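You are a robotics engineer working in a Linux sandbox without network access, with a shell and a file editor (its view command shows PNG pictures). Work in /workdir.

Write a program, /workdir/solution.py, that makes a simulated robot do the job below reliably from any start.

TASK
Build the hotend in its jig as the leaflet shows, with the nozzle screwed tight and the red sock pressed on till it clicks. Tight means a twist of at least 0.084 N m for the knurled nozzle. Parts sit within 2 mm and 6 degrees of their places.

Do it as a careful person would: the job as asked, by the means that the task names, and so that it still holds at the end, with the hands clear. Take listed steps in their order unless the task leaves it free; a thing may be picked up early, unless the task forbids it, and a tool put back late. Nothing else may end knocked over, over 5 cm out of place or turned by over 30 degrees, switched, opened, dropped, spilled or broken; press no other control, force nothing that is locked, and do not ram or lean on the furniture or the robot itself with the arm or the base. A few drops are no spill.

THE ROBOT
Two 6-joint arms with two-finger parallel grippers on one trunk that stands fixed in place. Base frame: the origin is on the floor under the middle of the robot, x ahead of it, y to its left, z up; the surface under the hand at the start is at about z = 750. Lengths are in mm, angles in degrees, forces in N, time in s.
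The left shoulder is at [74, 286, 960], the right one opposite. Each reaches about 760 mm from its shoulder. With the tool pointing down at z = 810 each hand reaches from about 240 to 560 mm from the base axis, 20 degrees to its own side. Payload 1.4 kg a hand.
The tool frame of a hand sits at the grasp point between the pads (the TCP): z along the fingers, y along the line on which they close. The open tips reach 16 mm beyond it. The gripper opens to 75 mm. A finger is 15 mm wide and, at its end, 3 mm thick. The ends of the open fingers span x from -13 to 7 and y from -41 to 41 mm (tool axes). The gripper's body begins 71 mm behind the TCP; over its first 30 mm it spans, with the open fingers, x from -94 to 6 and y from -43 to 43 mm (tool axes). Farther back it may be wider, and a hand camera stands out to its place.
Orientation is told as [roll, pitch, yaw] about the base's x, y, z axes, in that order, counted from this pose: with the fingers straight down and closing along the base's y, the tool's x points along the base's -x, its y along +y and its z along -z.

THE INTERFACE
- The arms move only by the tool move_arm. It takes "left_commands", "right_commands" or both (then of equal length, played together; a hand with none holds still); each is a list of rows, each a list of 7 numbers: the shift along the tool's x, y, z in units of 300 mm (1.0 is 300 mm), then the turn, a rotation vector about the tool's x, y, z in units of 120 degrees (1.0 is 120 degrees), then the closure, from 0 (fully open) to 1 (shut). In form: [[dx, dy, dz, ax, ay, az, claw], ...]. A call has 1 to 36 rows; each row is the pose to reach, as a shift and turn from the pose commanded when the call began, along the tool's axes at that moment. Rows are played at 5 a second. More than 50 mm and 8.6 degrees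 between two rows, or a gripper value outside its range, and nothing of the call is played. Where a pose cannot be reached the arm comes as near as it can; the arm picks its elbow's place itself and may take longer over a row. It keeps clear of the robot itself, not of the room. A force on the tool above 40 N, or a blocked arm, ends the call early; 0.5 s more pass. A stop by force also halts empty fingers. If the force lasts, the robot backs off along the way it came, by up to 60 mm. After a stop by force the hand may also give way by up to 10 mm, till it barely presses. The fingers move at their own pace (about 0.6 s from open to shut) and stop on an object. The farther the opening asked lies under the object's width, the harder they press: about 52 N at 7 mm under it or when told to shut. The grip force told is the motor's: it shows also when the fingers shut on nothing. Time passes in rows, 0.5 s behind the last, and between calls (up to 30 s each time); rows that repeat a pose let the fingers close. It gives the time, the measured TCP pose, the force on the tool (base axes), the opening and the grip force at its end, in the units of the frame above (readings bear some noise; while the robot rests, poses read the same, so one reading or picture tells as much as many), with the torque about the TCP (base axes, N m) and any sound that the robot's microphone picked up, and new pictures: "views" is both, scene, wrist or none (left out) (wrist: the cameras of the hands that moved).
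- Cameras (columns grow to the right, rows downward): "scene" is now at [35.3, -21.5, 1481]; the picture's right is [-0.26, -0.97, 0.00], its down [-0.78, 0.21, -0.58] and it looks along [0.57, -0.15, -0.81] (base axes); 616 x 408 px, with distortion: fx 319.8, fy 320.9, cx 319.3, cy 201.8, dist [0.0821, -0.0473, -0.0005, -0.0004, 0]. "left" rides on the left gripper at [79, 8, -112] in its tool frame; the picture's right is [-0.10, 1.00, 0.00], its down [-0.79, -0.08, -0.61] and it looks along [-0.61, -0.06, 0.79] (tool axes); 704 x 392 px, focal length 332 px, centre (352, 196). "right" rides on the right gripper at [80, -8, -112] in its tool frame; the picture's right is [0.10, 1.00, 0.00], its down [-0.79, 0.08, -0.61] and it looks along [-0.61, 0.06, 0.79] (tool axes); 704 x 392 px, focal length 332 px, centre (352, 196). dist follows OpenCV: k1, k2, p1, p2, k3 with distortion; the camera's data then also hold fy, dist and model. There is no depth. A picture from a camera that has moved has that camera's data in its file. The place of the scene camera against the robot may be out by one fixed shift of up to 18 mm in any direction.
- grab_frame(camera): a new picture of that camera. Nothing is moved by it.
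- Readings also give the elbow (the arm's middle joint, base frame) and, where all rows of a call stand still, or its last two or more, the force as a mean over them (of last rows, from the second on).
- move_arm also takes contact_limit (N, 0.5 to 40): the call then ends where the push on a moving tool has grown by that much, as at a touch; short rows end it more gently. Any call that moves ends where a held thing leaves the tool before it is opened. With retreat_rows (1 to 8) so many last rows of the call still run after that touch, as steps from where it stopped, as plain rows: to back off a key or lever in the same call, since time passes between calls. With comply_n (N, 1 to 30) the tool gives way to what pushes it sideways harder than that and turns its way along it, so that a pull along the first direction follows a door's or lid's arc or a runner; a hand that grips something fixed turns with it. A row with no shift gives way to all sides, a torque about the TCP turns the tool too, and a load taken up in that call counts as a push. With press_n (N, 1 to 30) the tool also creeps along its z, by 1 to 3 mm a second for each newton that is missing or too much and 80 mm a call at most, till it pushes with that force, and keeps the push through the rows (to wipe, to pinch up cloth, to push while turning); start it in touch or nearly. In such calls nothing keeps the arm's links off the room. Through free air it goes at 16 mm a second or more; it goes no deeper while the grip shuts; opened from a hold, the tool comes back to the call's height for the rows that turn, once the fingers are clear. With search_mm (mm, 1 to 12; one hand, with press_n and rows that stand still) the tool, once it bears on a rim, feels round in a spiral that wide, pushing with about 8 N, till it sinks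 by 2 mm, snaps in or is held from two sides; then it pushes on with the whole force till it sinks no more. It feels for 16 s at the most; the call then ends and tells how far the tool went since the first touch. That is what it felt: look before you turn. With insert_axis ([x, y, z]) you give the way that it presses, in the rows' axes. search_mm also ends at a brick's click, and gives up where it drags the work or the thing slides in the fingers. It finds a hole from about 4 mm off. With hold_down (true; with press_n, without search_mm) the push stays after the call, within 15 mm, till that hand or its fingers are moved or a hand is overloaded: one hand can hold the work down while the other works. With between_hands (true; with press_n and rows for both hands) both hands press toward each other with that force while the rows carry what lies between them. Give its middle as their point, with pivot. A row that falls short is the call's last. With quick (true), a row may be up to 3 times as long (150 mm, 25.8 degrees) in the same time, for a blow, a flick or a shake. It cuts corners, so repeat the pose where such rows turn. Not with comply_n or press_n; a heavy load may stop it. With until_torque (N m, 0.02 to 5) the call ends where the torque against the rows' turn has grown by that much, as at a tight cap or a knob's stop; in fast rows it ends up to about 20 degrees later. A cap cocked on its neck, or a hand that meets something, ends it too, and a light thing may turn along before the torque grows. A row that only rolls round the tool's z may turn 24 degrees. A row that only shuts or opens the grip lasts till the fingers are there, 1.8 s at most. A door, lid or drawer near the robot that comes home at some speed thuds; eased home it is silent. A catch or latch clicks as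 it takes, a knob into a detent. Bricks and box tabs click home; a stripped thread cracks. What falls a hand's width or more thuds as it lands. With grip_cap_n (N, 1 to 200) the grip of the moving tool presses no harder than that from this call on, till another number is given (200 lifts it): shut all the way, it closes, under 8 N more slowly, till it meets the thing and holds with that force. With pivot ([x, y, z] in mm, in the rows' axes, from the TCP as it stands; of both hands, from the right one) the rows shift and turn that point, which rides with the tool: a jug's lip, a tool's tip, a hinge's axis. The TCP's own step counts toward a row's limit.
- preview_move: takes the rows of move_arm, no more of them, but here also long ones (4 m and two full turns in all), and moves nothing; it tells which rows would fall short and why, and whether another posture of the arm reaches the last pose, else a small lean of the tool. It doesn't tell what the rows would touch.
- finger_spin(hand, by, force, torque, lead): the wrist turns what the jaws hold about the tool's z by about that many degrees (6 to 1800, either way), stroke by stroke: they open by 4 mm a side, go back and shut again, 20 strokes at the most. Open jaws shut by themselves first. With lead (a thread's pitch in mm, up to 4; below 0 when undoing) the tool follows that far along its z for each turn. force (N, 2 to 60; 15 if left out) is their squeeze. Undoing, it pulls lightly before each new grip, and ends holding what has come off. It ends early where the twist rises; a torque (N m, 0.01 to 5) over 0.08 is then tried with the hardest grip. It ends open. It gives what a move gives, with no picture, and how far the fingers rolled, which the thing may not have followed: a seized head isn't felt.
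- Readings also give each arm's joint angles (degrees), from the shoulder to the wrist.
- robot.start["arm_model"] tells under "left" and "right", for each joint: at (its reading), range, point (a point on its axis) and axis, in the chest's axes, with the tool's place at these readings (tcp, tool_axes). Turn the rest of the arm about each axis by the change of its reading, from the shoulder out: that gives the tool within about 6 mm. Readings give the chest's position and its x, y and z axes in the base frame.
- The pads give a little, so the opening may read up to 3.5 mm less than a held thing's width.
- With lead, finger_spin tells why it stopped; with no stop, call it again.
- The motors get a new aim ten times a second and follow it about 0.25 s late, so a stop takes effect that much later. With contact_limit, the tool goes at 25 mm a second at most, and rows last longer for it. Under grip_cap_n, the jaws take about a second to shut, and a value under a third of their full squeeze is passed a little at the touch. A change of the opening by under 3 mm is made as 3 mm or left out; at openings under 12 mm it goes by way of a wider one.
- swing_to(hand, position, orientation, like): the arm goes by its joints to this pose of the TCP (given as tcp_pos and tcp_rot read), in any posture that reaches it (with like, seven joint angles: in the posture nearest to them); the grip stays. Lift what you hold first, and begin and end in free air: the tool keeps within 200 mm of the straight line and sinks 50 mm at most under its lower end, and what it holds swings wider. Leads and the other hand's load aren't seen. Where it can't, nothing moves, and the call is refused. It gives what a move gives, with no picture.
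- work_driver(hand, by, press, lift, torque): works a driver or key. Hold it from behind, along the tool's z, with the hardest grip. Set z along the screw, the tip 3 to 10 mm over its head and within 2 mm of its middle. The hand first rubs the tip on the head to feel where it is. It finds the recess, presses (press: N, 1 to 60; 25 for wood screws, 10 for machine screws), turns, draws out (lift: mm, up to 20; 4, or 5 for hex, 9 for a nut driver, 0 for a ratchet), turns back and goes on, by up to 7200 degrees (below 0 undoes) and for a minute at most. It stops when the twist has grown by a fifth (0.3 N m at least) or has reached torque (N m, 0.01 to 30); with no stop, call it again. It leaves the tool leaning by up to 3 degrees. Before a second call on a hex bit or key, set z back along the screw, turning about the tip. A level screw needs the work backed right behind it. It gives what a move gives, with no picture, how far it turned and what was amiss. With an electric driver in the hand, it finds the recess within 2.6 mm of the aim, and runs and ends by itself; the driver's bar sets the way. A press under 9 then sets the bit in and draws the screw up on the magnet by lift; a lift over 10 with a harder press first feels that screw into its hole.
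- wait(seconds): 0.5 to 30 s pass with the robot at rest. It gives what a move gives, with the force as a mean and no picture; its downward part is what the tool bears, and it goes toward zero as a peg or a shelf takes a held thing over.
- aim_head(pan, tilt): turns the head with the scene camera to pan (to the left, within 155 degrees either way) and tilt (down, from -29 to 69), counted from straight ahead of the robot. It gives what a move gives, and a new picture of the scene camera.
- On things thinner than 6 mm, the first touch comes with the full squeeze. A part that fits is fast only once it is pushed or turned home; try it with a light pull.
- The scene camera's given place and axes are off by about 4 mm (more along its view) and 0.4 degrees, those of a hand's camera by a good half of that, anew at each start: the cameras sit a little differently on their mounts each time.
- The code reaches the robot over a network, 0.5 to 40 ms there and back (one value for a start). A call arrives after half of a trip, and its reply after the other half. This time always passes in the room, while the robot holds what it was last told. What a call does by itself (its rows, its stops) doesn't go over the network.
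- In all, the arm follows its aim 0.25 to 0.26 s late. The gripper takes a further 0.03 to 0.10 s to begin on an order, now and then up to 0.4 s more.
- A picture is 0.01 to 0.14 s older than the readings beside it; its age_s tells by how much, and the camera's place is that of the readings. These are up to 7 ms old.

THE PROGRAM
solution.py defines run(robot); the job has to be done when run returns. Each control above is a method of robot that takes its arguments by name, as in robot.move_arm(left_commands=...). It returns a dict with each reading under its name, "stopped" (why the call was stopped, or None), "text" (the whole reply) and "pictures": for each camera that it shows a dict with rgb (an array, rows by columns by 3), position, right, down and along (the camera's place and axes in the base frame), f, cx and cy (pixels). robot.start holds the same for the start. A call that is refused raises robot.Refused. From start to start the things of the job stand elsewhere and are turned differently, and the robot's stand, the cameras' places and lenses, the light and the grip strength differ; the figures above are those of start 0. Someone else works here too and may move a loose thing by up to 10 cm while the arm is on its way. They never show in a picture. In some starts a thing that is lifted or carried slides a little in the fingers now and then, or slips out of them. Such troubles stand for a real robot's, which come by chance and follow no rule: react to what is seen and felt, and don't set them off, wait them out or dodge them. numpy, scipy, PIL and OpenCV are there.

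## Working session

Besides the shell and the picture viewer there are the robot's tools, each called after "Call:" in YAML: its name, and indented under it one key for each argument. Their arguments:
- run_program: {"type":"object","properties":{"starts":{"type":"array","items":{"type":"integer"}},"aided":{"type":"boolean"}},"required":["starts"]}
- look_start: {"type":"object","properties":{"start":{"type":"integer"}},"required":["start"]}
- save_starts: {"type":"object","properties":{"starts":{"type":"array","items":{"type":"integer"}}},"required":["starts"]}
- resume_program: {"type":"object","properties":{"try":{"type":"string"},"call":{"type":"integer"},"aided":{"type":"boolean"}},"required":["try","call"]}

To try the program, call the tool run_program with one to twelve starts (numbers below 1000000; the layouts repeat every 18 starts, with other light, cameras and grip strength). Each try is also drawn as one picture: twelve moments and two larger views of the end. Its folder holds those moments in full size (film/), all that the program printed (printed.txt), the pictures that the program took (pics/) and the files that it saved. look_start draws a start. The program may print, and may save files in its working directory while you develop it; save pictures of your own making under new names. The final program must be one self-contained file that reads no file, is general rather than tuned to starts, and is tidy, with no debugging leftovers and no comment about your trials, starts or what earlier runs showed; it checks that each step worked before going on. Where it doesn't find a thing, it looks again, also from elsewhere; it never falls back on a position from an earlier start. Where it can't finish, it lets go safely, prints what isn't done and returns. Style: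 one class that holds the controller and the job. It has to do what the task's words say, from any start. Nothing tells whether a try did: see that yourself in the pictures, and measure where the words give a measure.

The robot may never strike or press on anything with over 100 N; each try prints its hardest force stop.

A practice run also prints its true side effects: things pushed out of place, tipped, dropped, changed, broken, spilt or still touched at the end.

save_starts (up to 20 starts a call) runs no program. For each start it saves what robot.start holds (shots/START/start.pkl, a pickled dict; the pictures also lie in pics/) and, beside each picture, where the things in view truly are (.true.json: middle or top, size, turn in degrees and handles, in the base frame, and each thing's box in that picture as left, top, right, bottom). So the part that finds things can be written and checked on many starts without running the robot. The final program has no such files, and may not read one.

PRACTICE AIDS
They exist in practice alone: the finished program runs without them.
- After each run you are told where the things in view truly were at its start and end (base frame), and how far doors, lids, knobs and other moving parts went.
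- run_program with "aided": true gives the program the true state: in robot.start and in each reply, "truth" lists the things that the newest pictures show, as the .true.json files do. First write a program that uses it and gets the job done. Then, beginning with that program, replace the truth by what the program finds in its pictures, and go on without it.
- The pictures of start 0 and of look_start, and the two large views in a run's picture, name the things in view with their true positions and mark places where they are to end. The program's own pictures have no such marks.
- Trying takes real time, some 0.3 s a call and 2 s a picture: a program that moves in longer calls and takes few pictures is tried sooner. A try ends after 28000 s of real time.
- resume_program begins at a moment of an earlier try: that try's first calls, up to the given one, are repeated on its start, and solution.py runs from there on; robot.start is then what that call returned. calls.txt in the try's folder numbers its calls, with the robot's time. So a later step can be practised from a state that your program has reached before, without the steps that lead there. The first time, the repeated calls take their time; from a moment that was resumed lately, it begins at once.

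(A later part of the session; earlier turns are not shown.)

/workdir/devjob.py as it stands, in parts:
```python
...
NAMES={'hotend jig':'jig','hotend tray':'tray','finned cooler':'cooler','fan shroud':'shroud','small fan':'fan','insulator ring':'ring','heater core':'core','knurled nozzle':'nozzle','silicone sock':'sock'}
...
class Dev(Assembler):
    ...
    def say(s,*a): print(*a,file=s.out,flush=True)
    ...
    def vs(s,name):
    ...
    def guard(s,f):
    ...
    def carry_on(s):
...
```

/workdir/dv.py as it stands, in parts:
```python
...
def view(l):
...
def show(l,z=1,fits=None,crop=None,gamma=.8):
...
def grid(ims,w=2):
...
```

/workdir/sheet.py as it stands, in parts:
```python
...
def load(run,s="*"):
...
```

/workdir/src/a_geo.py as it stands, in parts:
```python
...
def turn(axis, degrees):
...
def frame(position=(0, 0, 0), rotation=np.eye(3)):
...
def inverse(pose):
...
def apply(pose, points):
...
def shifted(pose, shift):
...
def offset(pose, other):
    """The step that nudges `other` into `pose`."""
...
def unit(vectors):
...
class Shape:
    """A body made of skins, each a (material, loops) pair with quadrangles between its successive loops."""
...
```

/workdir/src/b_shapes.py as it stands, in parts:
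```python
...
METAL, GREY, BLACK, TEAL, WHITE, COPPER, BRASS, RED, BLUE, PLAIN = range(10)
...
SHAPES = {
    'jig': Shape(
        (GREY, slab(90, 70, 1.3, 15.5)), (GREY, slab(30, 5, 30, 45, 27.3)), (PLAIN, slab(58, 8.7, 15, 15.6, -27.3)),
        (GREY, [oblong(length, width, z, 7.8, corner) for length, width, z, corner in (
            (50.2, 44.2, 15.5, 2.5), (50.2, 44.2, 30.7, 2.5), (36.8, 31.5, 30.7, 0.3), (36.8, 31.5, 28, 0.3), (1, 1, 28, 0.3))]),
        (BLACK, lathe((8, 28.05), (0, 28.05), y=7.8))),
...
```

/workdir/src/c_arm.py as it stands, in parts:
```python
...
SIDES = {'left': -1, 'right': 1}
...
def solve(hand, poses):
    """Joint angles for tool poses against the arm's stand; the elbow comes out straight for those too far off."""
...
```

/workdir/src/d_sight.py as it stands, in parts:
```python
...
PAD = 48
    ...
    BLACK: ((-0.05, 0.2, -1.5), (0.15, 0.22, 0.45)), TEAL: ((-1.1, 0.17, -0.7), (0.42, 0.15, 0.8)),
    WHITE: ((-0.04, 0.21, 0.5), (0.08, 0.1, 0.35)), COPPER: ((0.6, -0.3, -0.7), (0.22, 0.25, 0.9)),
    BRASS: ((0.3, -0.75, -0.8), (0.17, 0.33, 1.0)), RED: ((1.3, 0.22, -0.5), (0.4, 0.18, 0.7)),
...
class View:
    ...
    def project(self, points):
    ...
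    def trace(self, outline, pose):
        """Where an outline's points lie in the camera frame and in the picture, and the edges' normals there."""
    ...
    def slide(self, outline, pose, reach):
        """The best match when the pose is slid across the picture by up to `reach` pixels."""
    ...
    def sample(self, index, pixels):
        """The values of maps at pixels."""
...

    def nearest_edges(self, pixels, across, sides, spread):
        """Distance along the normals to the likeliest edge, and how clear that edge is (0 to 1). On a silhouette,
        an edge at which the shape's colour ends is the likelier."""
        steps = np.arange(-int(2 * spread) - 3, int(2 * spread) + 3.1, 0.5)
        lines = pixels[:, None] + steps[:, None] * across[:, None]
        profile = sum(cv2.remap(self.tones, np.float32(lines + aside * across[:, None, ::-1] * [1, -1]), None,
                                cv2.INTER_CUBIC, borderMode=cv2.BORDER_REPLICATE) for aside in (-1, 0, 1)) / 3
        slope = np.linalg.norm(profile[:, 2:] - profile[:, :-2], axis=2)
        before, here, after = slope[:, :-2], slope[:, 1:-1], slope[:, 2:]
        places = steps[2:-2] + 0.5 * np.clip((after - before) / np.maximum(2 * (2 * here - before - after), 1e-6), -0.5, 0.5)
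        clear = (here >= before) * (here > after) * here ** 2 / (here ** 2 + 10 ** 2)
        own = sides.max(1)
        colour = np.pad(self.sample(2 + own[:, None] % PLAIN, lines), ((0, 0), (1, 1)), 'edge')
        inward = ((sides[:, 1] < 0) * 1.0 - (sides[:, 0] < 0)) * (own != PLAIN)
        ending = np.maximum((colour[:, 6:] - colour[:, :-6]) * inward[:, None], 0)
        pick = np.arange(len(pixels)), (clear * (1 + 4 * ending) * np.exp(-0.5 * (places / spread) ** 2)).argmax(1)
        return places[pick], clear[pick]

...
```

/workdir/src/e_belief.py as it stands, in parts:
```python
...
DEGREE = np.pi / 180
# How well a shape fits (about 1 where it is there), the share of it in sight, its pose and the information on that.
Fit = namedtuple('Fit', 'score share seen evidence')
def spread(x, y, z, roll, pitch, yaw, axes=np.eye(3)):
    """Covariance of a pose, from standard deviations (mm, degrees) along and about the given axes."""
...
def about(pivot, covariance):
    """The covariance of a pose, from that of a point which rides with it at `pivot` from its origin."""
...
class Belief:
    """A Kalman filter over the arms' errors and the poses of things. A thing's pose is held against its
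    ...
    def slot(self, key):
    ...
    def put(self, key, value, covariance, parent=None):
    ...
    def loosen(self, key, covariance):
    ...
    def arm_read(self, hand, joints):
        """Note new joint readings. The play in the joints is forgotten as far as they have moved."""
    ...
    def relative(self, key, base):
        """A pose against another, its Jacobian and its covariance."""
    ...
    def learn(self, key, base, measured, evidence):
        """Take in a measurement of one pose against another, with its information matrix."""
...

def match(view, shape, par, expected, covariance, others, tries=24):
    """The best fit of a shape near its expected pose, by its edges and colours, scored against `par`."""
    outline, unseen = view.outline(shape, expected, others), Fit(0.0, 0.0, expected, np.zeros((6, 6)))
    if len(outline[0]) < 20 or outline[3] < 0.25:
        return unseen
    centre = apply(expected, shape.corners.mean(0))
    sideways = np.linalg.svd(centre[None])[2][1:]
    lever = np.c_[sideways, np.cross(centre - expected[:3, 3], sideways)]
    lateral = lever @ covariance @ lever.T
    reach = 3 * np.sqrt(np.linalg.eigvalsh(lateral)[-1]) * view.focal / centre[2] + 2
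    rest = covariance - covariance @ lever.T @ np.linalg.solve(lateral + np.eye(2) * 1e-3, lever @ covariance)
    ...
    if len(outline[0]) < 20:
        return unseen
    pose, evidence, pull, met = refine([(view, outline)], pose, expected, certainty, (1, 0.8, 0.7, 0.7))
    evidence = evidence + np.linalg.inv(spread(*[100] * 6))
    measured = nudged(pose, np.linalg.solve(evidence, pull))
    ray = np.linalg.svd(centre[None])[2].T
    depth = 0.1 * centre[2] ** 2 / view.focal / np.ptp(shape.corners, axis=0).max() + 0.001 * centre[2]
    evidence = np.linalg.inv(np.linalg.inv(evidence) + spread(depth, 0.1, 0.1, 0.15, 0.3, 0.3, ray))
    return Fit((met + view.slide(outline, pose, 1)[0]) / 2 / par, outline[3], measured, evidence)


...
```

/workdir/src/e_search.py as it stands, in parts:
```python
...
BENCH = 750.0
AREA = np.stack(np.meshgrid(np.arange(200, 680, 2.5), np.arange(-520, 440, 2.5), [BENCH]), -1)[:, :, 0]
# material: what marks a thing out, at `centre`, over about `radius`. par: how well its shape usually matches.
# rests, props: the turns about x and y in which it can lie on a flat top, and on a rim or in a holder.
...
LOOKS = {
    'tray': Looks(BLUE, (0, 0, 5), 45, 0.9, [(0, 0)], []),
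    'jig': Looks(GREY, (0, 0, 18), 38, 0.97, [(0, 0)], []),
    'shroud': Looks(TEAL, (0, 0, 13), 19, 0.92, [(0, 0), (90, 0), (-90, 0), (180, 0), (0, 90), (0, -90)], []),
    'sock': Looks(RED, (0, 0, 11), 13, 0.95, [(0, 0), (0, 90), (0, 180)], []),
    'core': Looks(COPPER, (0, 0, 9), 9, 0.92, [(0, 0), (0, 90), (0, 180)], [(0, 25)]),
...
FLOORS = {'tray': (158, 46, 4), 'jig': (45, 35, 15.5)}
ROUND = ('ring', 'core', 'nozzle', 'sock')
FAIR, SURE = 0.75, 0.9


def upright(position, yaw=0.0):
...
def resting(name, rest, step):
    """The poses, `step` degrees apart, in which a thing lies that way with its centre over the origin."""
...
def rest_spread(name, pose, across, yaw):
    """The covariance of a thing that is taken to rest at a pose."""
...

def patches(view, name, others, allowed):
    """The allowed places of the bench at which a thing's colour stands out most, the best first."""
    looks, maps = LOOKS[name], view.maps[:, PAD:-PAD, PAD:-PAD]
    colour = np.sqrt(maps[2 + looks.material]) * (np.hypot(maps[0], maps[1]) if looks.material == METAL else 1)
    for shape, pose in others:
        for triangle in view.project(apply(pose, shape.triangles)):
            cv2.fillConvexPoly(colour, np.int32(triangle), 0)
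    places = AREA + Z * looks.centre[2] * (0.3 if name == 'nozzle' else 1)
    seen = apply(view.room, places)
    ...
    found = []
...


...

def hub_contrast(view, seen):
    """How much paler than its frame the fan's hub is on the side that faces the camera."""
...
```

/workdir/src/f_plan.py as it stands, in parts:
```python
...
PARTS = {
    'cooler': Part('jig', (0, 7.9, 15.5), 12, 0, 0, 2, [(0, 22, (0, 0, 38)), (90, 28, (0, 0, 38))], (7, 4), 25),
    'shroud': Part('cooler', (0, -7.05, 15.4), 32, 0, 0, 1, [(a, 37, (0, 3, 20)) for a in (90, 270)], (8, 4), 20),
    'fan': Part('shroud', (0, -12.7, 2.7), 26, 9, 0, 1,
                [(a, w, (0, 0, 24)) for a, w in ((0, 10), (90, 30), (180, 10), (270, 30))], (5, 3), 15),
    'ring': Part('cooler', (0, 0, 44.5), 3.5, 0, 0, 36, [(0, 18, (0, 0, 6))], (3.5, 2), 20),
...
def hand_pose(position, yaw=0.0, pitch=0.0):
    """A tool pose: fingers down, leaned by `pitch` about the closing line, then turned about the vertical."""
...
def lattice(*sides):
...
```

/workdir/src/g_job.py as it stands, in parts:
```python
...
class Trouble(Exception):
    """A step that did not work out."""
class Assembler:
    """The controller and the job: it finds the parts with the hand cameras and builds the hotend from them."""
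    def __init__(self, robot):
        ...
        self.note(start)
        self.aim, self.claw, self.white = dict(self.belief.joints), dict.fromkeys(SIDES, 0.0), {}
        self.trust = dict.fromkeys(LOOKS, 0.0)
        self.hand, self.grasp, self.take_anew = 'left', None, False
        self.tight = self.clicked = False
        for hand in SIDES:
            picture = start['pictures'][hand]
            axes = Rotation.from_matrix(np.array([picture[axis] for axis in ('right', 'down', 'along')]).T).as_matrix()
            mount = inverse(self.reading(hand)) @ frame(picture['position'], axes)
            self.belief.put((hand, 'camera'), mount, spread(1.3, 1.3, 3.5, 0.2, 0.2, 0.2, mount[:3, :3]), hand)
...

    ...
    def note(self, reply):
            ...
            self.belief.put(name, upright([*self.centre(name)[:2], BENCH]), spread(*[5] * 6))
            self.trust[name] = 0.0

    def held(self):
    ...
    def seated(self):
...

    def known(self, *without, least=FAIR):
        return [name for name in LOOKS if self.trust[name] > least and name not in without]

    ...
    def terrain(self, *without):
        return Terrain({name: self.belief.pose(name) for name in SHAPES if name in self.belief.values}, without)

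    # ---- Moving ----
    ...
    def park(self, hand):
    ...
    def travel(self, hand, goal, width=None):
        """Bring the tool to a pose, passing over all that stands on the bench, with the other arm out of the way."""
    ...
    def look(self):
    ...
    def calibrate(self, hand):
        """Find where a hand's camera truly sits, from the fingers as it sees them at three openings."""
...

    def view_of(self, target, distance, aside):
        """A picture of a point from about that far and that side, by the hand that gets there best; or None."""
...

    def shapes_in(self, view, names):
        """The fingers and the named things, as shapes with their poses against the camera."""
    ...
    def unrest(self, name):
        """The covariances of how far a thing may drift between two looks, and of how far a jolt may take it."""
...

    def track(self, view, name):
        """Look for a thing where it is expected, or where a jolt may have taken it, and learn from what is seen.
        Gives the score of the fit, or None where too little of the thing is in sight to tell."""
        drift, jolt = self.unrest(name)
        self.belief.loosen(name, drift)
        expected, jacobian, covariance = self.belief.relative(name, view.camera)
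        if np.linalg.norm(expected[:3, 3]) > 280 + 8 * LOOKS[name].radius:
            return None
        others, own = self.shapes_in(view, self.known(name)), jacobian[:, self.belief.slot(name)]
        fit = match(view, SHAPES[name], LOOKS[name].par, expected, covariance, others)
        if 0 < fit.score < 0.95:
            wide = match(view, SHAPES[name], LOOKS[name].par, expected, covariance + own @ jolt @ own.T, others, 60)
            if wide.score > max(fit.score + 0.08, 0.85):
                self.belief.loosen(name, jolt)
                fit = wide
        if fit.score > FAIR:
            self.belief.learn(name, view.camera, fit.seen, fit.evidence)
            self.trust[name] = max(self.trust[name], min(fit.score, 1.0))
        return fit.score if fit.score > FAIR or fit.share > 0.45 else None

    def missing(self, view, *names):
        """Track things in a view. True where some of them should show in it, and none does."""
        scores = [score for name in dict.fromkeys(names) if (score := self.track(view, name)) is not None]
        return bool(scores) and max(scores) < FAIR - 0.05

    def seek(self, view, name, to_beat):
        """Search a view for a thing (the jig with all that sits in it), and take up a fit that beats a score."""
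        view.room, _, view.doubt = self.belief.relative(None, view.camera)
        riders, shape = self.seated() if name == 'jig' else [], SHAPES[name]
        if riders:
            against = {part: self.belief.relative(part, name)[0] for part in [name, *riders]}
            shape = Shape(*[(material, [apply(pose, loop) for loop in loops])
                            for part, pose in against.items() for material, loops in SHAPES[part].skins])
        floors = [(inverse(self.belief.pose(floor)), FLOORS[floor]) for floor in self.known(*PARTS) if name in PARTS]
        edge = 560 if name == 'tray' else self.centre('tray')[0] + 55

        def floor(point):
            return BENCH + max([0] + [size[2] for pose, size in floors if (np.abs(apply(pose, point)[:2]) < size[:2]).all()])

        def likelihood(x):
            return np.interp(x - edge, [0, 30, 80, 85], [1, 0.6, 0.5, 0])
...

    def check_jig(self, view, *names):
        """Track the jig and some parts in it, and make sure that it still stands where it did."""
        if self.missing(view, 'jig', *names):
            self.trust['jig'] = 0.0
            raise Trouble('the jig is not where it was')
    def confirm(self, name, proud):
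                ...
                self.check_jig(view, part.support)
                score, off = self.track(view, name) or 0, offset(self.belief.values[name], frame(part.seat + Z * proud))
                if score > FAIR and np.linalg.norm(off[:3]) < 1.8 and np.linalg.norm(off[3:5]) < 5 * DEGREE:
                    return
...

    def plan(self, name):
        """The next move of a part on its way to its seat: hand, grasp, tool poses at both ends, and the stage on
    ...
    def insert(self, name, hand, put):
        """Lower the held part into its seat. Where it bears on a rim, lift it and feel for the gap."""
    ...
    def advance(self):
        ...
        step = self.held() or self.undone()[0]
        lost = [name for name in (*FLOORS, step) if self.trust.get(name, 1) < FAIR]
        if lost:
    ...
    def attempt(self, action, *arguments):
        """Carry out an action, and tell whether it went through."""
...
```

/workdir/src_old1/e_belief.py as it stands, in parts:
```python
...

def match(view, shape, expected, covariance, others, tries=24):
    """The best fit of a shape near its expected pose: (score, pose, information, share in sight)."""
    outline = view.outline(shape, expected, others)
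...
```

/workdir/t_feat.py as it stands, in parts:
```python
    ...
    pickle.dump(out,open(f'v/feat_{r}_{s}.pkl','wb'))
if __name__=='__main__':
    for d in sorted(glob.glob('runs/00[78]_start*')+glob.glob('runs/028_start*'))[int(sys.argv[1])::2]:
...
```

```bash
cd /workdir; export OPENBLAS_NUM_THREADS=1; cat > tab2.py <<'E'
from dv import *
from devjob import NAMES
import json
for s in range(18):
    T={}
    for f in glob.glob(f'shots/{s}/pics/*.true.json'):
        d=json.load(open(f)); 
        for t in (d if isinstance(d,list) else d.get('things',d)): T[t['name']]=t
    t=T.get('hotend tray'); 
    if not t: print(s,'no tray'); continue
    P=inverse(frame([*t['centre'][:2],750],turn(Z,t['yaw']))); out=f"{s} T{t['centre'][0]:.0f},{t['centre'][1]:.0f},{t['yaw']:.0f}"
    for k,n in NAMES.items():
        if k in T and n!='tray':
            p=apply(P,T[k]['centre']) if n!='jig' else T[k]['centre']; out+=f" {n[:3]}{p[0]:.0f},{p[1]:.0f}"+(f"/{T[k]['tilt']}" if T[k]['tilt']>3 else '')+(f"y{(T[k]['yaw']-(n!='jig')*t['yaw']+180)%360-180:.0f}" if n in('fan','shroud','cooler','jig') else '')
    print(out)
E
python3 tab2.py
```

```text
0 T531,-50,-86 jig517,-348y-83 coo139,-38y12 shr62,-0y0 fan5,-0y0 rin-45,-16 cor-63,37/5 noz-108,-17 soc-136,17
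1 T534,-52,-92 jig511,-311y-22 coo134,-36y-108 shr73,-10y17 fan5,0y0 rin-45,-16 cor-80,19 noz-163,-34/105 soc-137,17
2 T479,55,-90 jig445,-193y167 coo125,0y0 shr56,-17y173 fan5,0y0 rin-45,-16 cor-123,-38/5 noz-47,49/95 soc-121,14
3 T479,5,-90 jig486,-222y26 coo125,0y0 shr62,0y0 fan5,0y0 rin-45,-16 cor-68,28 noz-151,-40/93 soc-140,3
4 T529,-45,-90 jig526,-277y-102 coo130,29y-161 shr86,-23y-89 fan5,0y0 rin-45,-16 cor-111,-58 noz-153,-35/93 soc-109,21
5 T432,-49,-89 jig438,-274y163 coo125,1y0 shr62,-0y0 fan5,-0y0 rin-44,-17 cor-78,34 noz-157,50/88 soc-136,14
6 T429,105,-90 jig381,-174y-120 coo134,-59y27 shr62,0y0 fan5,0y0 rin-45,-16 cor-80,18 noz-91,54/98 soc-132,-17
7 T529,5,-90 jig485,-265y-45 coo145,-3y167 shr62,0y0 fan5,0y0 rin-45,-16 cor-78,-57/25 noz-49,28/82 soc-136,16
8 T529,5,-90 jig535,-284y-148 coo92,-56y-102 shr62,0y0 fan5,0y0 rin-45,-16 cor-181,-24/90 noz-90,-26/92 soc-136,16
9 T479,155,-90 jig493,-93y-180 coo115,35y-109 shr62,-0y0 fan5,0y0 rin-45,-16 cor-159,-57/23 noz-52,-58/82 soc-114,17
10 T529,55,-90 jig503,-211y-128 coo79,-59y-177 shr62,0y0 fan5,0y0 rin-45,-16 cor-80,18 noz-93,-38/82 soc-130,9
11 T479,105,-90 jig478,-140y-90 coo147,19y-121 shr62,0y0 fan5,0y0 rin-45,-16 cor-132,-20 noz-97,-49/95 soc-136,16
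12 T479,155,-90 jig481,-137y17 coo147,-56y-69 shr59,18y-90 fan5,0y0 rin-45,-16 cor-48,38/5 noz-123,-34/82 soc-136,16
13 T520,54,-91 jig482,-217y166 coo125,0y0 shr62,0y0 fan5,0y0 rin-46,-17 cor-85,-16 noz-123,-106/82 soc-175,19
14 T429,155,-90 jig415,-122y-136 coo118,27y-115 shr62,-0y0 fan5,0y0 rin-45,-16 cor-80,18 noz-49,56/102 soc-136,16
15 T520,1,-95 jig501,-272y-126 coo146,33y77 shr61,0y0 fan5,0y0 rin-46,-16 cor-83,57/25 noz-62,-84/82 soc-136,16
16 T466,-50,-90 jig430,-345y-22 coo145,35y110 shr62,1y0 fan5,0y0 rin-45,-16 cor-112,69 noz-91,-2/82 soc-136,16
17 T529,155,-90 jig501,-92y-177 coo208,50/98y161 shr62,0y0 fan5,0y0 rin-45,-16 cor-69,32 noz-108,-18 soc-136,16
```

```bash
cd /workdir; pkill -f t_feat.py; cp -r src src_old2; python3 - <<'E'
import re
def sub(f,a,b):
    s=open(f).read(); assert s.count(a)==1,(f,a,s.count(a)); open(f,'w').write(s.replace(a,b))
def between(f,a,b,new):
    s=open(f).read(); i=s.index(a); j=s.index(b,i) if b else len(s); open(f,'w').write(s[:i]+new+s[j:])
f='src/d_sight.py'
sub(f,"WHITE: ((-0.04, 0.21, 0.5), (0.08, 0.1, 0.35))","WHITE: ((-0.05, 0.25, 0.4), (0.08, 0.1, 0.45))")
sub(f,"    def nearest_edges(self",'''    def plainness(self, outline, pose):
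        """How plainly an outline shows: by edges on it rather than beside it, by the contrast and the colour along
        its silhouette, and by its size."""
        _, pixels, across = self.trace(outline, pose)
        before, on, after = (np.mean(self.sample(0, at) * (across[:, 0] ** 2 - across[:, 1] ** 2) + self.sample(1, at) * 2 * across.prod(1))
                             for at in (pixels - 3 * across, pixels, pixels + 3 * across))
        rim = outline[2].min(1) < 0
        own, inward = outline[2][rim].max(1), across[rim] * np.where(outline[2][rim, 1:] < 0, 1, -1)
        if not (own != PLAIN).any():
            return 0.0
        inside, outside = (cv2.remap(self.colour, np.float32([pixels[rim] + inward * step]), None, cv2.INTER_LINEAR)[0]
                           for step in (2, -2.5))
        contrast = np.square(inside - outside) @ [1, 1, 0.25]
        colour = self.sample(2 + own % PLAIN, pixels[rim] + 1.8 * inward)[own != PLAIN].mean()
        area = cv2.contourArea(cv2.convexHull(np.float32(pixels))) + 1
        return on - (before + after) / 4 + np.mean(contrast / (contrast + 0.15 ** 2)) + 0.4 * colour + 0.15 * np.log(area / 1800)

    def nearest_edges(self''')
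f='src/e_belief.py'
sub(f,"# How well a shape fits (about 1 where it is there), the share","# How well a shape fits (above 0 where it is there), the share")
sub(f,'''def match(view, shape, par, expected, covariance, others, tries=24):
    """The best fit of a shape near its expected pose, by its edges and colours, scored against `par`."""''','''def match(view, shape, expected, covariance, others, tries=24):
    """The best fit of a shape near its expected pose, by its edges and colours."""''')
sub(f,"Fit(0.0, 0.0, expected","Fit(-1.0, 0.0, expected")
sub(f,"Fit((met + view.slide(outline, pose, 1)[0]) / 2 / par, outline[3]","Fit(met + view.plainness(outline, pose) + 0.2 * outline[3] - 1.9, outline[3]")
f='src/e_search.py'
sub(f,"par: how well its shape usually matches.","par: the score that other things can reach.")
for n,p in dict(tray=.5,jig=.15,shroud=.2,sock=.45,core=.25,cooler=.15,fan=.5,ring=.45,nozzle=.3).items():
    s=open(f).read(); s,k=re.subn(r"('%s': Looks\(\w+, \(.*?\), \d+, )[\d.]+"%n,lambda m:m.group(1)+str(p),s); assert k==1; open(f,'w').write(s)
sub(f,"FAIR, SURE = 0.75, 0.9\n","NOZZLE_HOLDER = (-108, -18)\n# Levels of trust in a thing's place: how far its best fit scored above par.\nLOST, LIKELY, SURE = -1.0, -0.25, 0.0\n")
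between(f,"def patches(","def hub_contrast",'''def reach_of_sight(name):
    return 500 if name in FLOORS else 310


def patches(view, name, others, odds):
    """The places of the bench at which a thing's colour stands out most, weighed by their odds, the best first."""
    looks, maps = LOOKS[name], view.maps[:, PAD:-PAD, PAD:-PAD]
    colour = np.sqrt(maps[2 + looks.material]) * (np.hypot(maps[0], maps[1]) if looks.material == METAL else 1)
    for shape, pose in others:
        for triangle in view.project(apply(pose, shape.triangles)):
            cv2.fillConvexPoly(colour, np.int32(triangle), 0)
    places = AREA + Z * looks.centre[2] * (0.3 if name == 'nozzle' else 1)
    seen = apply(view.room, places)
    flat = cv2.remap(colour, np.float32(view.project(seen)), None, cv2.INTER_LINEAR)
    inner, outer = (cv2.GaussianBlur(flat, (0, 0), share * looks.radius / 2.5) for share in (0.55, 1.6))
    strength = (inner - 0.8 * outer) * odds * (np.linalg.norm(seen, axis=2) < reach_of_sight(name))
    found = []
    while strength.max() > max([0.04] + [0.3 * peak for peak, _ in found]) and len(found) < 5:
        found.append((strength.max(), places.reshape(-1, 3)[strength.argmax()]))
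        strength[np.linalg.norm(places - found[-1][1], axis=2) < 1.3 * looks.radius + 4] = 0
    return [place for _, place in found]


def search(view, name, shape, place, others, floor):
    """Fits of a thing lying in any of its ways about a place, each with the resting pose that it began from.
    `floor` tells the height of a place."""
    looks, eye, guesses = LOOKS[name], inverse(view.room)[:3, 3], []

    def lying(pose, through):
        spot = eye + (through - eye) * (floor(through) + apply(pose, looks.centre)[2] - eye[2]) / (through - eye)[2]
        return shifted(pose, [*spot[:2], floor(spot)])

    reach = (0.5 * looks.radius + 5) * view.focal / apply(view.room, place)[2] * (2.5 if name == 'tray' else 1)
    for rest in looks.rests + looks.props:
        tried = []
        for pose in resting(name, rest, 5 if name == 'tray' else 15):
            expected = view.room @ lying(pose, place)
            outline = view.outline(shape, expected, others, 100)
            if outline[3] > 0.4 and len(outline[0]) > 20:
                score, shift = view.slide(outline, expected, reach)
                tried.append((score, lying(pose, apply(inverse(view.room), shift @ apply(expected, looks.centre)))))
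        guesses += sorted(tried, key=lambda guess: -guess[0])[:3]
    guesses.sort(key=lambda guess: -guess[0])
    axes = block_diag(*[view.room[:3, :3]] * 2)
    for score, pose in guesses[:6]:
        if score > max(0.3, 0.7 * guesses[0][0]):
            expected = view.room @ pose
            covariance = axes @ rest_spread(name, pose, 2, 6) @ axes.T + about((view.room - expected)[:3, 3], view.doubt)
            fit = match(view, shape, expected, covariance, others, 12)
            if fit.share > 0.4:
                yield fit, pose


''')
f='src/g_job.py'
sub(f,"dict.fromkeys(LOOKS, 0.0)","dict.fromkeys(LOOKS, LOST)")
s=open(f).read(); s=s.replace("self.trust[name] = 0.0","self.trust[name] = LOST").replace("self.trust['jig'] = 0.0","self.trust['jig'] = LOST"); open(f,'w').write(s)
sub(f,'''    def known(self, *without, least=FAIR):
        return [name for name in LOOKS if self.trust[name] > least and name not in without]''','''    def known(self, *without):
        return [name for name in LOOKS if self.trust[name] >= SURE and name not in without]''')
sub(f,"for name in SHAPES if name in self.belief.values}, without)","for name in SHAPES\n                        if self.trust[name] > LIKELY or name in FLOORS and name in self.belief.values}, without)")
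between(f,"    def view_of(","    def shapes_in",'''    def view_of(self, target, distance, aside, hands=SIDES):
        """A picture of a point from about that far and that side, by the hand that gets there best; or None."""
        terrain, choices = self.terrain(self.held()), []
        pitches, beyond, shares = lattice(np.arange(-15, -56, -5), [0, 30, 60], [0, 0.5, 1]).T
        for hand in [self.hand] if self.held() else hands:
            outward, eye = (target - self.stands[hand][:3, 3])[:2], self.belief.values[hand, 'camera'][:3, 3]
            yaws = aside + shares * np.degrees(np.arctan2(*outward[::-1]))
            poses = np.array([hand_pose(target, yaw, pitch) @ frame(-eye - turn(Y, -20) @ Z * (distance + more))
                              for yaw, pitch, more in zip(yaws, pitches, beyond)])
            costs = self.costs(terrain, hand, poses, 0 * beyond) + beyond / 30 + shares
            choices.append((costs.min() + 0.5 * (hand != self.hand) + np.hypot(*outward) / 120, hand, poses[costs.argmin()]))
        cost, hand, pose = min(choices, key=lambda choice: choice[0])
        if cost < 12:
            self.travel(hand, pose, None if self.held() else 0)
            return self.look()
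        return None

''')
between(f,"    def track(","    def check_jig",'''    def track(self, view, name):
        """Look for a thing where it is expected, or where a jolt may have taken it, and learn from what is seen.
        Gives the score of the fit, or None where too little of the thing is in sight to tell."""
        drift, jolt = self.unrest(name)
        self.belief.loosen(name, drift)
        expected, jacobian, covariance = self.belief.relative(name, view.camera)
        if np.linalg.norm(expected[:3, 3]) > reach_of_sight(name):
            return None
        others, own = self.shapes_in(view, self.known(name)), jacobian[:, self.belief.slot(name)]
        fit = match(view, SHAPES[name], expected, covariance, others)
        if fit.share and fit.score < LOOKS[name].par + 0.25:
            wide = match(view, SHAPES[name], expected, covariance + own @ jolt @ own.T, others, 60)
            fit = wide if wide.score > max(fit.score, 0.1) + 0.15 else fit
        if fit.score > 0:
            miss = offset(fit.seen, expected)
            if miss @ np.linalg.solve(covariance + np.linalg.inv(fit.evidence), miss) > 25:
                self.belief.loosen(name, jolt)
            self.belief.learn(name, view.camera, fit.seen, fit.evidence)
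        return fit.score if fit.score > 0 or fit.share > 0.45 else None

    def missing(self, view, *names):
        """Track things in a view. True where some of them should show in it, and none does."""
        scores = [score for name in dict.fromkeys(names) if (score := self.track(view, name)) is not None]
        return bool(scores) and max(scores) < -0.1

    def odds(self, name, places):
        """How likely a thing is to be at these places: most so on the tray, least so among the gear behind it."""
        if name == 'tray':
            return np.interp(places[..., 0], [560, 640], [1, 0])
        behind = np.interp(places[..., 0] - self.centre('tray')[0], [45, 60, 130, 135], [1, 0.6, 0.5, 0])
        on_tray = (np.abs(apply(inverse(self.belief.pose('tray')), places)[..., :2]) < FLOORS['tray'][:2]).all(-1)
        return np.where(on_tray, 1.0 if name in PARTS else 0.2, behind * (0.85 if name in PARTS else 1))

    def seek(self, view, name, places=None):
        """Search a view for a thing (the jig with all that sits in it), everywhere or about some places. Take up the
        best fit if it deserves more trust than the thing has, and tell whether it does."""
        view.room, _, view.doubt = self.belief.relative(None, view.camera)
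        riders, shape = self.seated() if name == 'jig' else [], SHAPES[name]
        if riders:
            against = {part: self.belief.relative(part, name)[0] for part in [name, *riders]}
            shape = Shape(*[(material, [apply(pose, loop) for loop in loops])
                            for part, pose in against.items() for material, loops in SHAPES[part].skins])
        floors = [(inverse(self.belief.pose(floor)), FLOORS[floor]) for floor in self.known(*PARTS) if name in PARTS]

        def floor(point):
            return BENCH + max([0] + [size[2] for pose, size in floors if (np.abs(apply(pose, point)[:2]) < size[:2]).all()])

        def merit(fit, rest):
            centre = apply(rest, LOOKS[name].centre)
            if name == 'nozzle' and rest[2, 2] > 0.9 and np.linalg.norm(apply(floors[0][0], centre)[:2] - NOZZLE_HOLDER) > 10:
                return LOST
            return fit.score - LOOKS[name].par - 0.5 * (1 - self.odds(name, centre))

        if places is None:
            places = patches(view, name, self.shapes_in(view, self.known(name, *FLOORS, *riders)), self.odds(name, AREA))
        others, best = self.shapes_in(view, self.known(name, *riders)), (max(self.trust[name] + 0.08, LIKELY), None, None)
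        for place in places:
            fits = [(merit(fit, rest), fit, rest) for fit, rest in search(view, name, shape, place, others, floor)]
            best = max([best, *fits], key=lambda each: each[0])
            if best[0] > SURE + 0.2:
                break
        trust, fit, rest = best
        if fit:
            self.belief.put(name, rest, rest_spread(name, rest, 30, 30))
            self.belief.learn(name, view.camera, fit.seen, fit.evidence)
            self.trust[name] = trust
        return bool(fit)

    def scan(self, view, names):
        """Check that loose things still are where they were, and search the view for those that aren't sure."""
        for name in names:
            if self.belief.parents.get(name) or name != 'tray' and self.trust['tray'] < SURE:
                continue
            if self.trust[name] >= SURE and self.missing(view, name, *(self.seated() if name == 'jig' else [])):
                self.trust[name] = LOST
            if self.trust[name] < SURE:
                self.seek(view, name)

    def survey(self):
        """Have each hand find its camera's place and look over the bench, then look closer at the tray's ends."""
        for hand in SIDES:
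            self.park(hand)
            self.calibrate(hand)
            if view := self.view_of(np.array([465, -120 * SIDES[hand], BENCH]), 380, 0, [hand]):
                self.scan(view, FLOORS)
        for name in FLOORS:
            if self.trust[name] < SURE:
                self.find(name)
        for along in (-100, 100):
            if view := self.view_of(apply(self.belief.pose('tray'), X * along), 230, 0):
                self.scan(view, LOOKS)

    def lookouts(self, name):
        """Points at which to look for a thing, the likeliest first, each with a distance and a side."""
        near = 330 if name in FLOORS else 230
        if name in self.belief.values:
            yield from ((self.centre(name), near, aside) for aside in (0, 35, -35))
        if name in FLOORS:
            yield from ((np.array([470, y, BENCH]), 380, 0) for y in ((60, -220) if name == 'tray' else (-220, 60)))
        else:
            yield from ((apply(self.belief.pose('tray'), X * along), near, aside) for aside in (30, -30) for along in (-110, 110))
        yield from ((point, near, aside) for aside in (0, 30) for point in lattice([480, 330], range(-400, 351, 150), [BENCH]))

    def find(self, name):
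        """Look from one place after another till a thing is found."""
        for count, lookout in enumerate(self.lookouts(name)):
            if view := self.view_of(*lookout):
                self.scan(view, FLOORS if name in FLOORS else LOOKS)
            if self.trust[name] >= SURE or count >= 5 and self.trust[name] > LIKELY:
                self.trust[name] = max(self.trust[name], SURE)
                return
        raise Trouble(f'the {name} is nowhere to be seen')

    def inspect(self, name):
        """Look closely at a loose part from several sides, till two views running agree on how it lies."""
        agreed = misses = 0
        for aside in (-30, 30, 0, -60, 60, -15, 15):
            if not (view := self.view_of(self.centre(name), 205, aside)):
                continue
            self.scan(view, [other for other in LOOKS if other != name])
            if min(self.trust[floor] for floor in FLOORS) < SURE:
                raise Trouble('the tray or the jig is not where it was')
            score = self.track(view, name) or LOST
            self.trust[name] = score - LOOKS[name].par
            if self.seek(view, name, [self.centre(name)] if score > 0 else None):
                agreed = 1
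            elif score > 0:
                agreed += 1
            else:
                misses += 1
            if name == 'fan' and not self.face_label(view):
                agreed = min(agreed, 1)
            if agreed == 2:
                self.trust[name] = max(self.trust[name], SURE)
                return
            if misses == 2:
                break
        self.trust[name] = LOST
        raise Trouble(f'the {name} is not where it seemed to be')

    def face_label(self, view):
        """Turn the believed fan about if a view shows its label to be on the other side. Tells whether it can show that."""
        seen = self.belief.relative('fan', view.camera)[0]
        side = unit(inverse(seen)[:3, 3])[1]
        if abs(side) > 0.25 and (hub_contrast(view, seen) > 0.15) != (side < 0):
            self.belief.values['fan'] = self.belief.values['fan'] @ upright(0 * Z, 180)
        return abs(side) > 0.25

''')
sub(f,"score, off = self.track(view, name) or 0, offset","score, off = self.track(view, name) or LOST, offset")
sub(f,"if score > FAIR and np.linalg.norm(off[:3])","if score > 0 and np.linalg.norm(off[:3])")
sub(f,"if self.trust.get(name, 1) < FAIR]","if self.trust.get(name, SURE) < SURE]")
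sub(f,'''        for hand in SIDES:
            self.attempt(self.park, hand)
            self.attempt(self.calibrate, hand)
        effort''','''        self.attempt(self.survey)
        effort''')
f='devjob.py'
between(f,"    def seek(","    def plan",'''    def seek(s,view,name,places=None):
        t=time.process_time(); was=s.trust[name]; r=Assembler.seek(s,view,name,places)
        if r: s.say(f'   #{view.n} SEEK {name} {s.trust[name]:.2f} beat {was:.2f} {time.process_time()-t:.0f}s',s.vs(name)); s.looks_log[-1]['fits'].append((name,s.trust[name],s.belief.relative(name,view.camera)[0]))
        else: s.say(f'   #{view.n} noseek {name} {time.process_time()-t:.0f}s')
        return r
    def face_label(s,view):
        seen=s.belief.relative('fan',view.camera)[0]; s.say(f'   #{view.n} HUB {hub_contrast(view,seen):.2f} side {unit(inverse(seen)[:3,3])[1]:.2f}'); return Assembler.face_label(s,view)
''')
E
cat > solution.py <<'E'
import sys; sys.path.insert(0,'/workdir')
from devjob import *
def run(robot):
    j=Dev(robot)
    def main():
        j.attempt(j.survey); j.carry_on()
    j.guard(main)
E
export OPENBLAS_NUM_THREADS=1; cat > t_off.py <<'E'
"offline replay of scan() on stored survey pictures"
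from dv import *
import devjob,io
from devjob import Dev
def make(L):
    j=Dev.__new__(Dev); b=Belief({k:frame([60,-300*SIDES[k],959.8]) for k in SIDES})
    for k in SIDES: b.arm_read(k,L[0]['belief'].joints[k]); b.put((k,'camera'),L[-1]['belief'].values[k,'camera'],spread(.3,.3,.5,.15,.15,.15),k)
    j.belief=b; j.trust=dict.fromkeys(LOOKS,LOST); j.out=sys.stdout; j.looks_log=[]; j.truth={}
    for l in L: j.truth={**l['truth'],**j.truth}
    return j
if __name__=='__main__':
    L=looks(sys.argv[1],sys.argv[2]); j=make(L); L=[l for l in L if l['n']>4]
    for l in L:
        v=view(l); v.n=l['n']; j.hand=v.hand; j.belief.arm_read(v.hand,l['belief'].joints[v.hand]); j.looks_log.append(dict(fits=[])); t=time.time()
        j.scan(v,LOOKS); print('view',l['n'],v.hand,int(time.time()-t))
    print({k:round(float(x),2) for k,x in j.trust.items()})
E
python3 t_off.py 7 5 | sed 's/  */ /g' | cut -c1-130 | grep -v moved
```

```text
 #7 SEEK tray 0.45 beat -1.00 2s vs truth [ 0.1 -5.3 -0. ] yaw -86/-89 tilt 0/0
 #7 SEEK jig 0.49 beat -1.00 1s vs truth [ 9.9 -3.8 0.5] yaw 166/163 tilt 0/0
 #7 SEEK shroud 0.77 beat -1.00 2s vs truth [ 2.9 -4.2 1.2] yaw -86/-89 tilt 3/0
 #7 noseek sock 1s
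 #7 noseek core 2s
 #7 noseek cooler 7s
 #7 noseek fan 3s
 #7 noseek ring 2s
 #7 noseek nozzle 1s
view 7 right 22
 #10 SEEK sock -0.18 beat -1.00 2s vs truth [ 9.8 -263.6 1.9] yaw 90/-89 tilt 87/0
 #10 noseek core 2s
 #10 SEEK cooler 0.65 beat -1.00 2s vs truth [ 3. -1.7 -0.5] yaw -87/-89 tilt 2/0
 #10 SEEK fan 0.45 beat -1.00 1s vs truth [ 1.9 -1.4 -0.3] yaw 91/-89 tilt 1/1
 #10 SEEK ring 0.17 beat -1.00 2s vs truth [ 15.2 -235.6 15.6] yaw -105/-89 tilt 89/0
 #10 noseek nozzle 2s
view 10 right 11
 #13 noseek sock 2s
 #13 noseek core 3s
 #13 noseek nozzle 3s
view 13 right 8
 #17 SEEK sock 0.74 beat -0.18 0s vs truth [-1.4 1.1 0.4] yaw 1/-89 tilt 2/0
 #17 SEEK core 0.42 beat -1.00 1s vs truth [-0.2 1.4 -0.1] yaw -2/-166 tilt 1/2
 #17 noseek nozzle 3s
view 17 left 6
 #20 SEEK nozzle -0.11 beat -1.00 3s vs truth [ 5.6 -1.1 -5.7] yaw 46/180 tilt 85/88
view 20 left 5
 #23 noseek nozzle 3s
view 23 left 3
{'tray': 0.45, 'jig': 0.49, 'shroud': 0.77, 'sock': 0.74, 'core': 0.42, 'cooler': 0.65, 'fan': 0.45, 'ring': 0.17, 'nozzle': -0.11
```

```bash
cd /workdir; export OPENBLAS_NUM_THREADS=1; cat >> t_off.py <<'E'
    if '-v' in sys.argv: grid([show(l,fits=k['fits']) for l,k in zip(L,j.looks_log)])
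E
python3 t_off.py 7 5 -v | tail -1
```

```text
{'tray': 0.45, 'jig': 0.49, 'shroud': 0.77, 'sock': 0.74, 'core': 0.42, 'cooler': 0.65, 'fan': 0.45, 'ring': 0.17, 'nozzle': -0.11}
```

View /workdir/v/a.png

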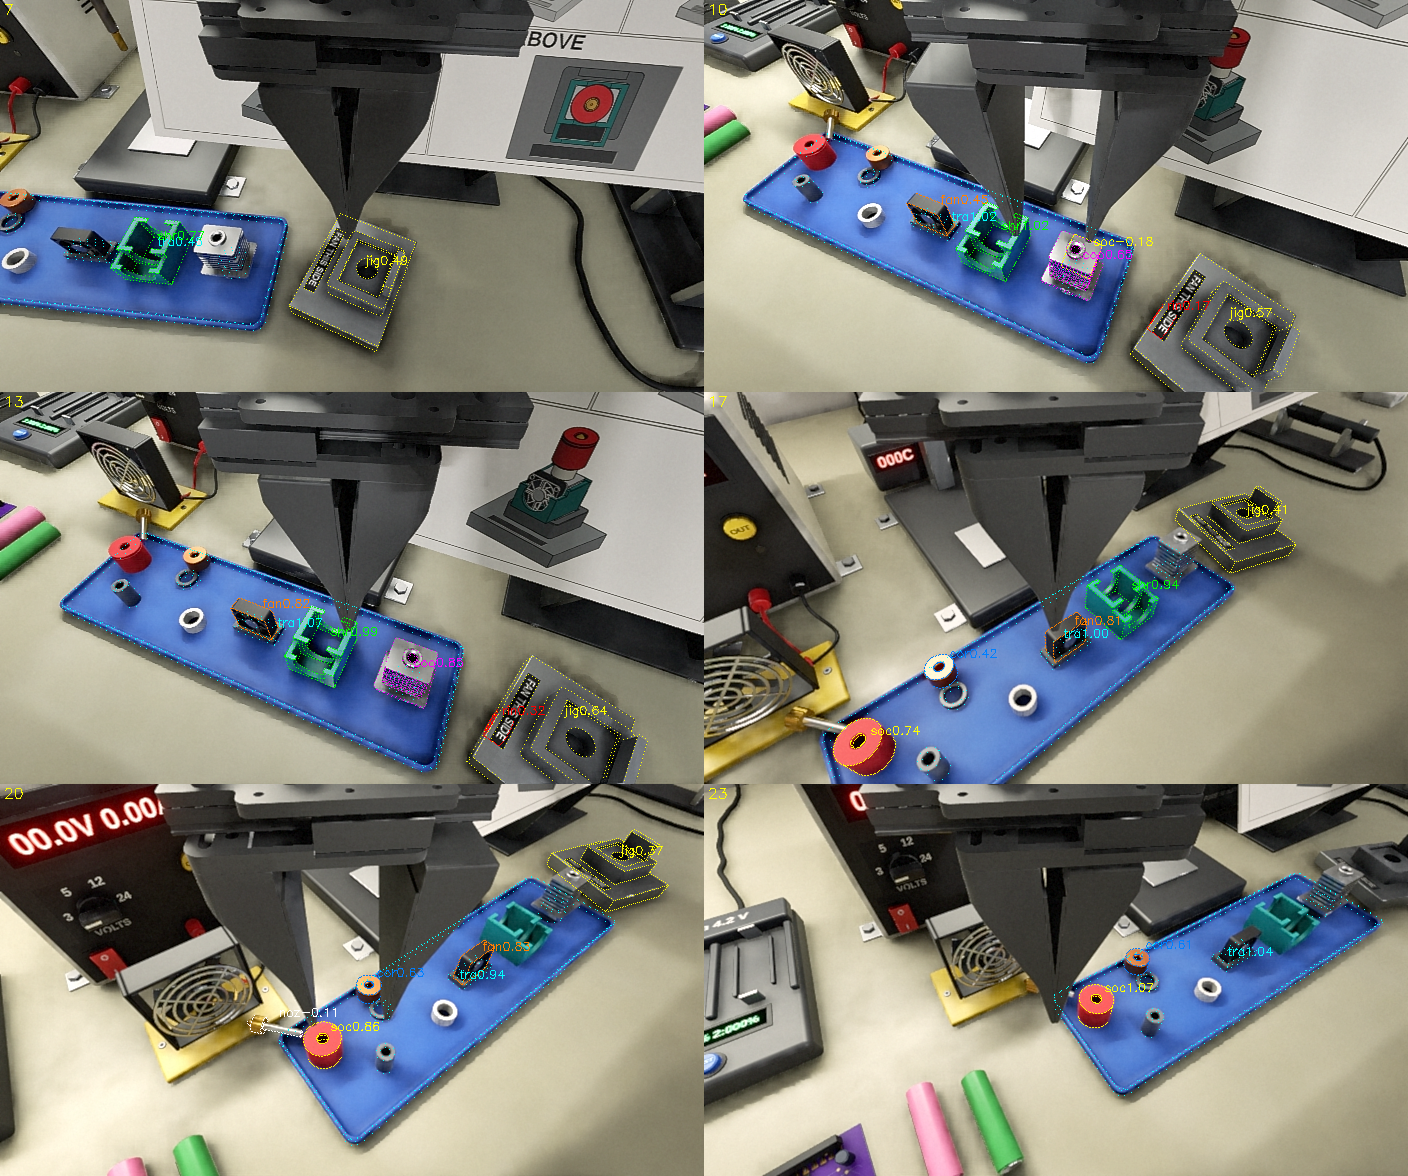

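```bash
cd /workdir; export OPENBLAS_NUM_THREADS=1; cat > t.py <<'E'
from t_off import *
import e_search,g_job
L=looks(7,5); j=make(L); L=[l for l in L if l['n']>4]; j.out=open('/dev/null','w')
for l in L[:4]:
    v=view(l); v.n=l['n']; j.hand=v.hand; j.belief.arm_read(v.hand,l['belief'].joints[v.hand]); j.looks_log.append(dict(fits=[]))
    j.scan(v,['tray','jig','cooler','shroud']); v.room,_,v.doubt=j.belief.relative(None,v.camera); c=np.array(j.truth['ring']['centre'])
    P=patches(v,'ring',j.shapes_in(v,j.known('ring',*FLOORS)),j.odds('ring',AREA)); u=v.project(apply(v.room,c)).astype(int)
    print(l['n'],int(np.linalg.norm(apply(v.room,c))),[(p-c)[:2].round() for p in P])
    for p in P[:5]:
        print('   ',[(round(f.score,2),round(r[2,2])) for f,r in search(v,'ring',SHAPES['ring'],p,j.shapes_in(v,j.known('ring')),lambda p:754)])
E
python3 t.py
```

```text
7 383 [array([  51., -160.]), array([  38., -148.]), array([  21., -152.]), array([   8., -238.]), array([  -6., -288.])]
    [(np.float64(0.06), 0), (np.float64(-0.41), 0), (np.float64(-0.46), 0), (np.float64(-0.49), 1)]
    [(np.float64(0.04), 0), (np.float64(0.03), 0), (np.float64(0.09), 0), (np.float64(-0.36), 1)]
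    [(np.float64(-0.31), 0), (np.float64(-0.31), 0), (np.float64(-1.18), 0)]
    [(np.float64(-0.3), 0), (np.float64(-0.35), 0), (np.float64(-0.8), 0)]
    [(np.float64(-1.09), 0), (np.float64(-1.08), 0), (np.float64(-0.7), 0)]
10 312 [array([ 34., -30.]), array([  -4., -260.]), array([   4., -238.]), array([ -34., -195.]), array([  26., -315.])]
    [(np.float64(-0.24), 0), (np.float64(-0.18), 0), (np.float64(-0.1), 0)]
    [(np.float64(-1.15), 0), (np.float64(-0.77), 0), (np.float64(-0.66), 0)]
    [(np.float64(-1.04), 0), (np.float64(-0.98), 0), (np.float64(-0.12), 0)]
    [(np.float64(-0.53), 0), (np.float64(-1.05), 0), (np.float64(-1.07), 0)]
    []
13 296 [array([1., 0.]), array([ 31., -35.]), array([   1., -248.]), array([ -42., -152.]), array([  34., -322.])]
    [(np.float64(0.94), 1), (np.float64(0.2), 0), (np.float64(0.22), 0), (np.float64(0.29), 0)]
    [(np.float64(0.08), 0), (np.float64(0.15), 0), (np.float64(-0.01), 0)]
    [(np.float64(-0.86), 0), (np.float64(-0.83), 0), (np.float64(-0.72), 0)]
    [(np.float64(-0.9), 0), (np.float64(-0.87), 0), (np.float64(-1.04), 0)]
    []
17 236 [array([ 8., -2.]), array([ 4., 65.]), array([-46.,   2.]), array([68., 80.]), array([ 58., 152.])]
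    [(np.float64(1.08), 1)]
    [(np.float64(-0.95), 1)]
    [(np.float64(-0.83), 0), (np.float64(-1.0), 0), (np.float64(-0.68), 0)]
    [(np.float64(-0.87), 0), (np.float64(-0.84), 0), (np.float64(-1.25), 0)]
    [(np.float64(-0.94), 0), (np.float64(-0.66), 0), (np.float64(-0.64), 0)]
```

```bash
cd /workdir; cat > ed.py <<'E'
import re
def sub(f,a,b):
    s=open(f).read(); assert s.count(a)==1,(f,a,s.count(a)); open(f,'w').write(s.replace(a,b))
def between(f,a,b,new):
    s=open(f).read(); i=s.index(a); j=s.index(b,i) if b else len(s); open(f,'w').write(s[:i]+new+s[j:])
J,P,S,B,D='src/g_job.py','src/f_plan.py','src/e_search.py','src/e_belief.py','devjob.py'
E
python3 - <<'E'
from ed import *
sub(S,"LOST, LIKELY, SURE = -1.0, -0.25, 0.0","LOST, LIKELY, SURE, CERTAIN = -1.0, -0.25, 0.0, 0.2")
sub(J,"            return fit.score - LOOKS[name].par - 0.5 * (1 - self.odds(name, centre))","            toppled = name != 'nozzle' and rest[2, 2] < 0.8\n            return fit.score - LOOKS[name].par - 0.5 * (1 - self.odds(name, centre)) - 0.15 * toppled")
sub(J,"if best[0] > SURE + 0.2:","if best[0] > CERTAIN:")
sub(J,"""            if self.trust[name] < SURE:
                self.seek(view, name)""","""            if self.trust[name] < CERTAIN:
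                self.seek(view, name)""")
sub(J,"for those that aren't sure.","for those that aren't certain.")
E
```

```text
(no output)
```

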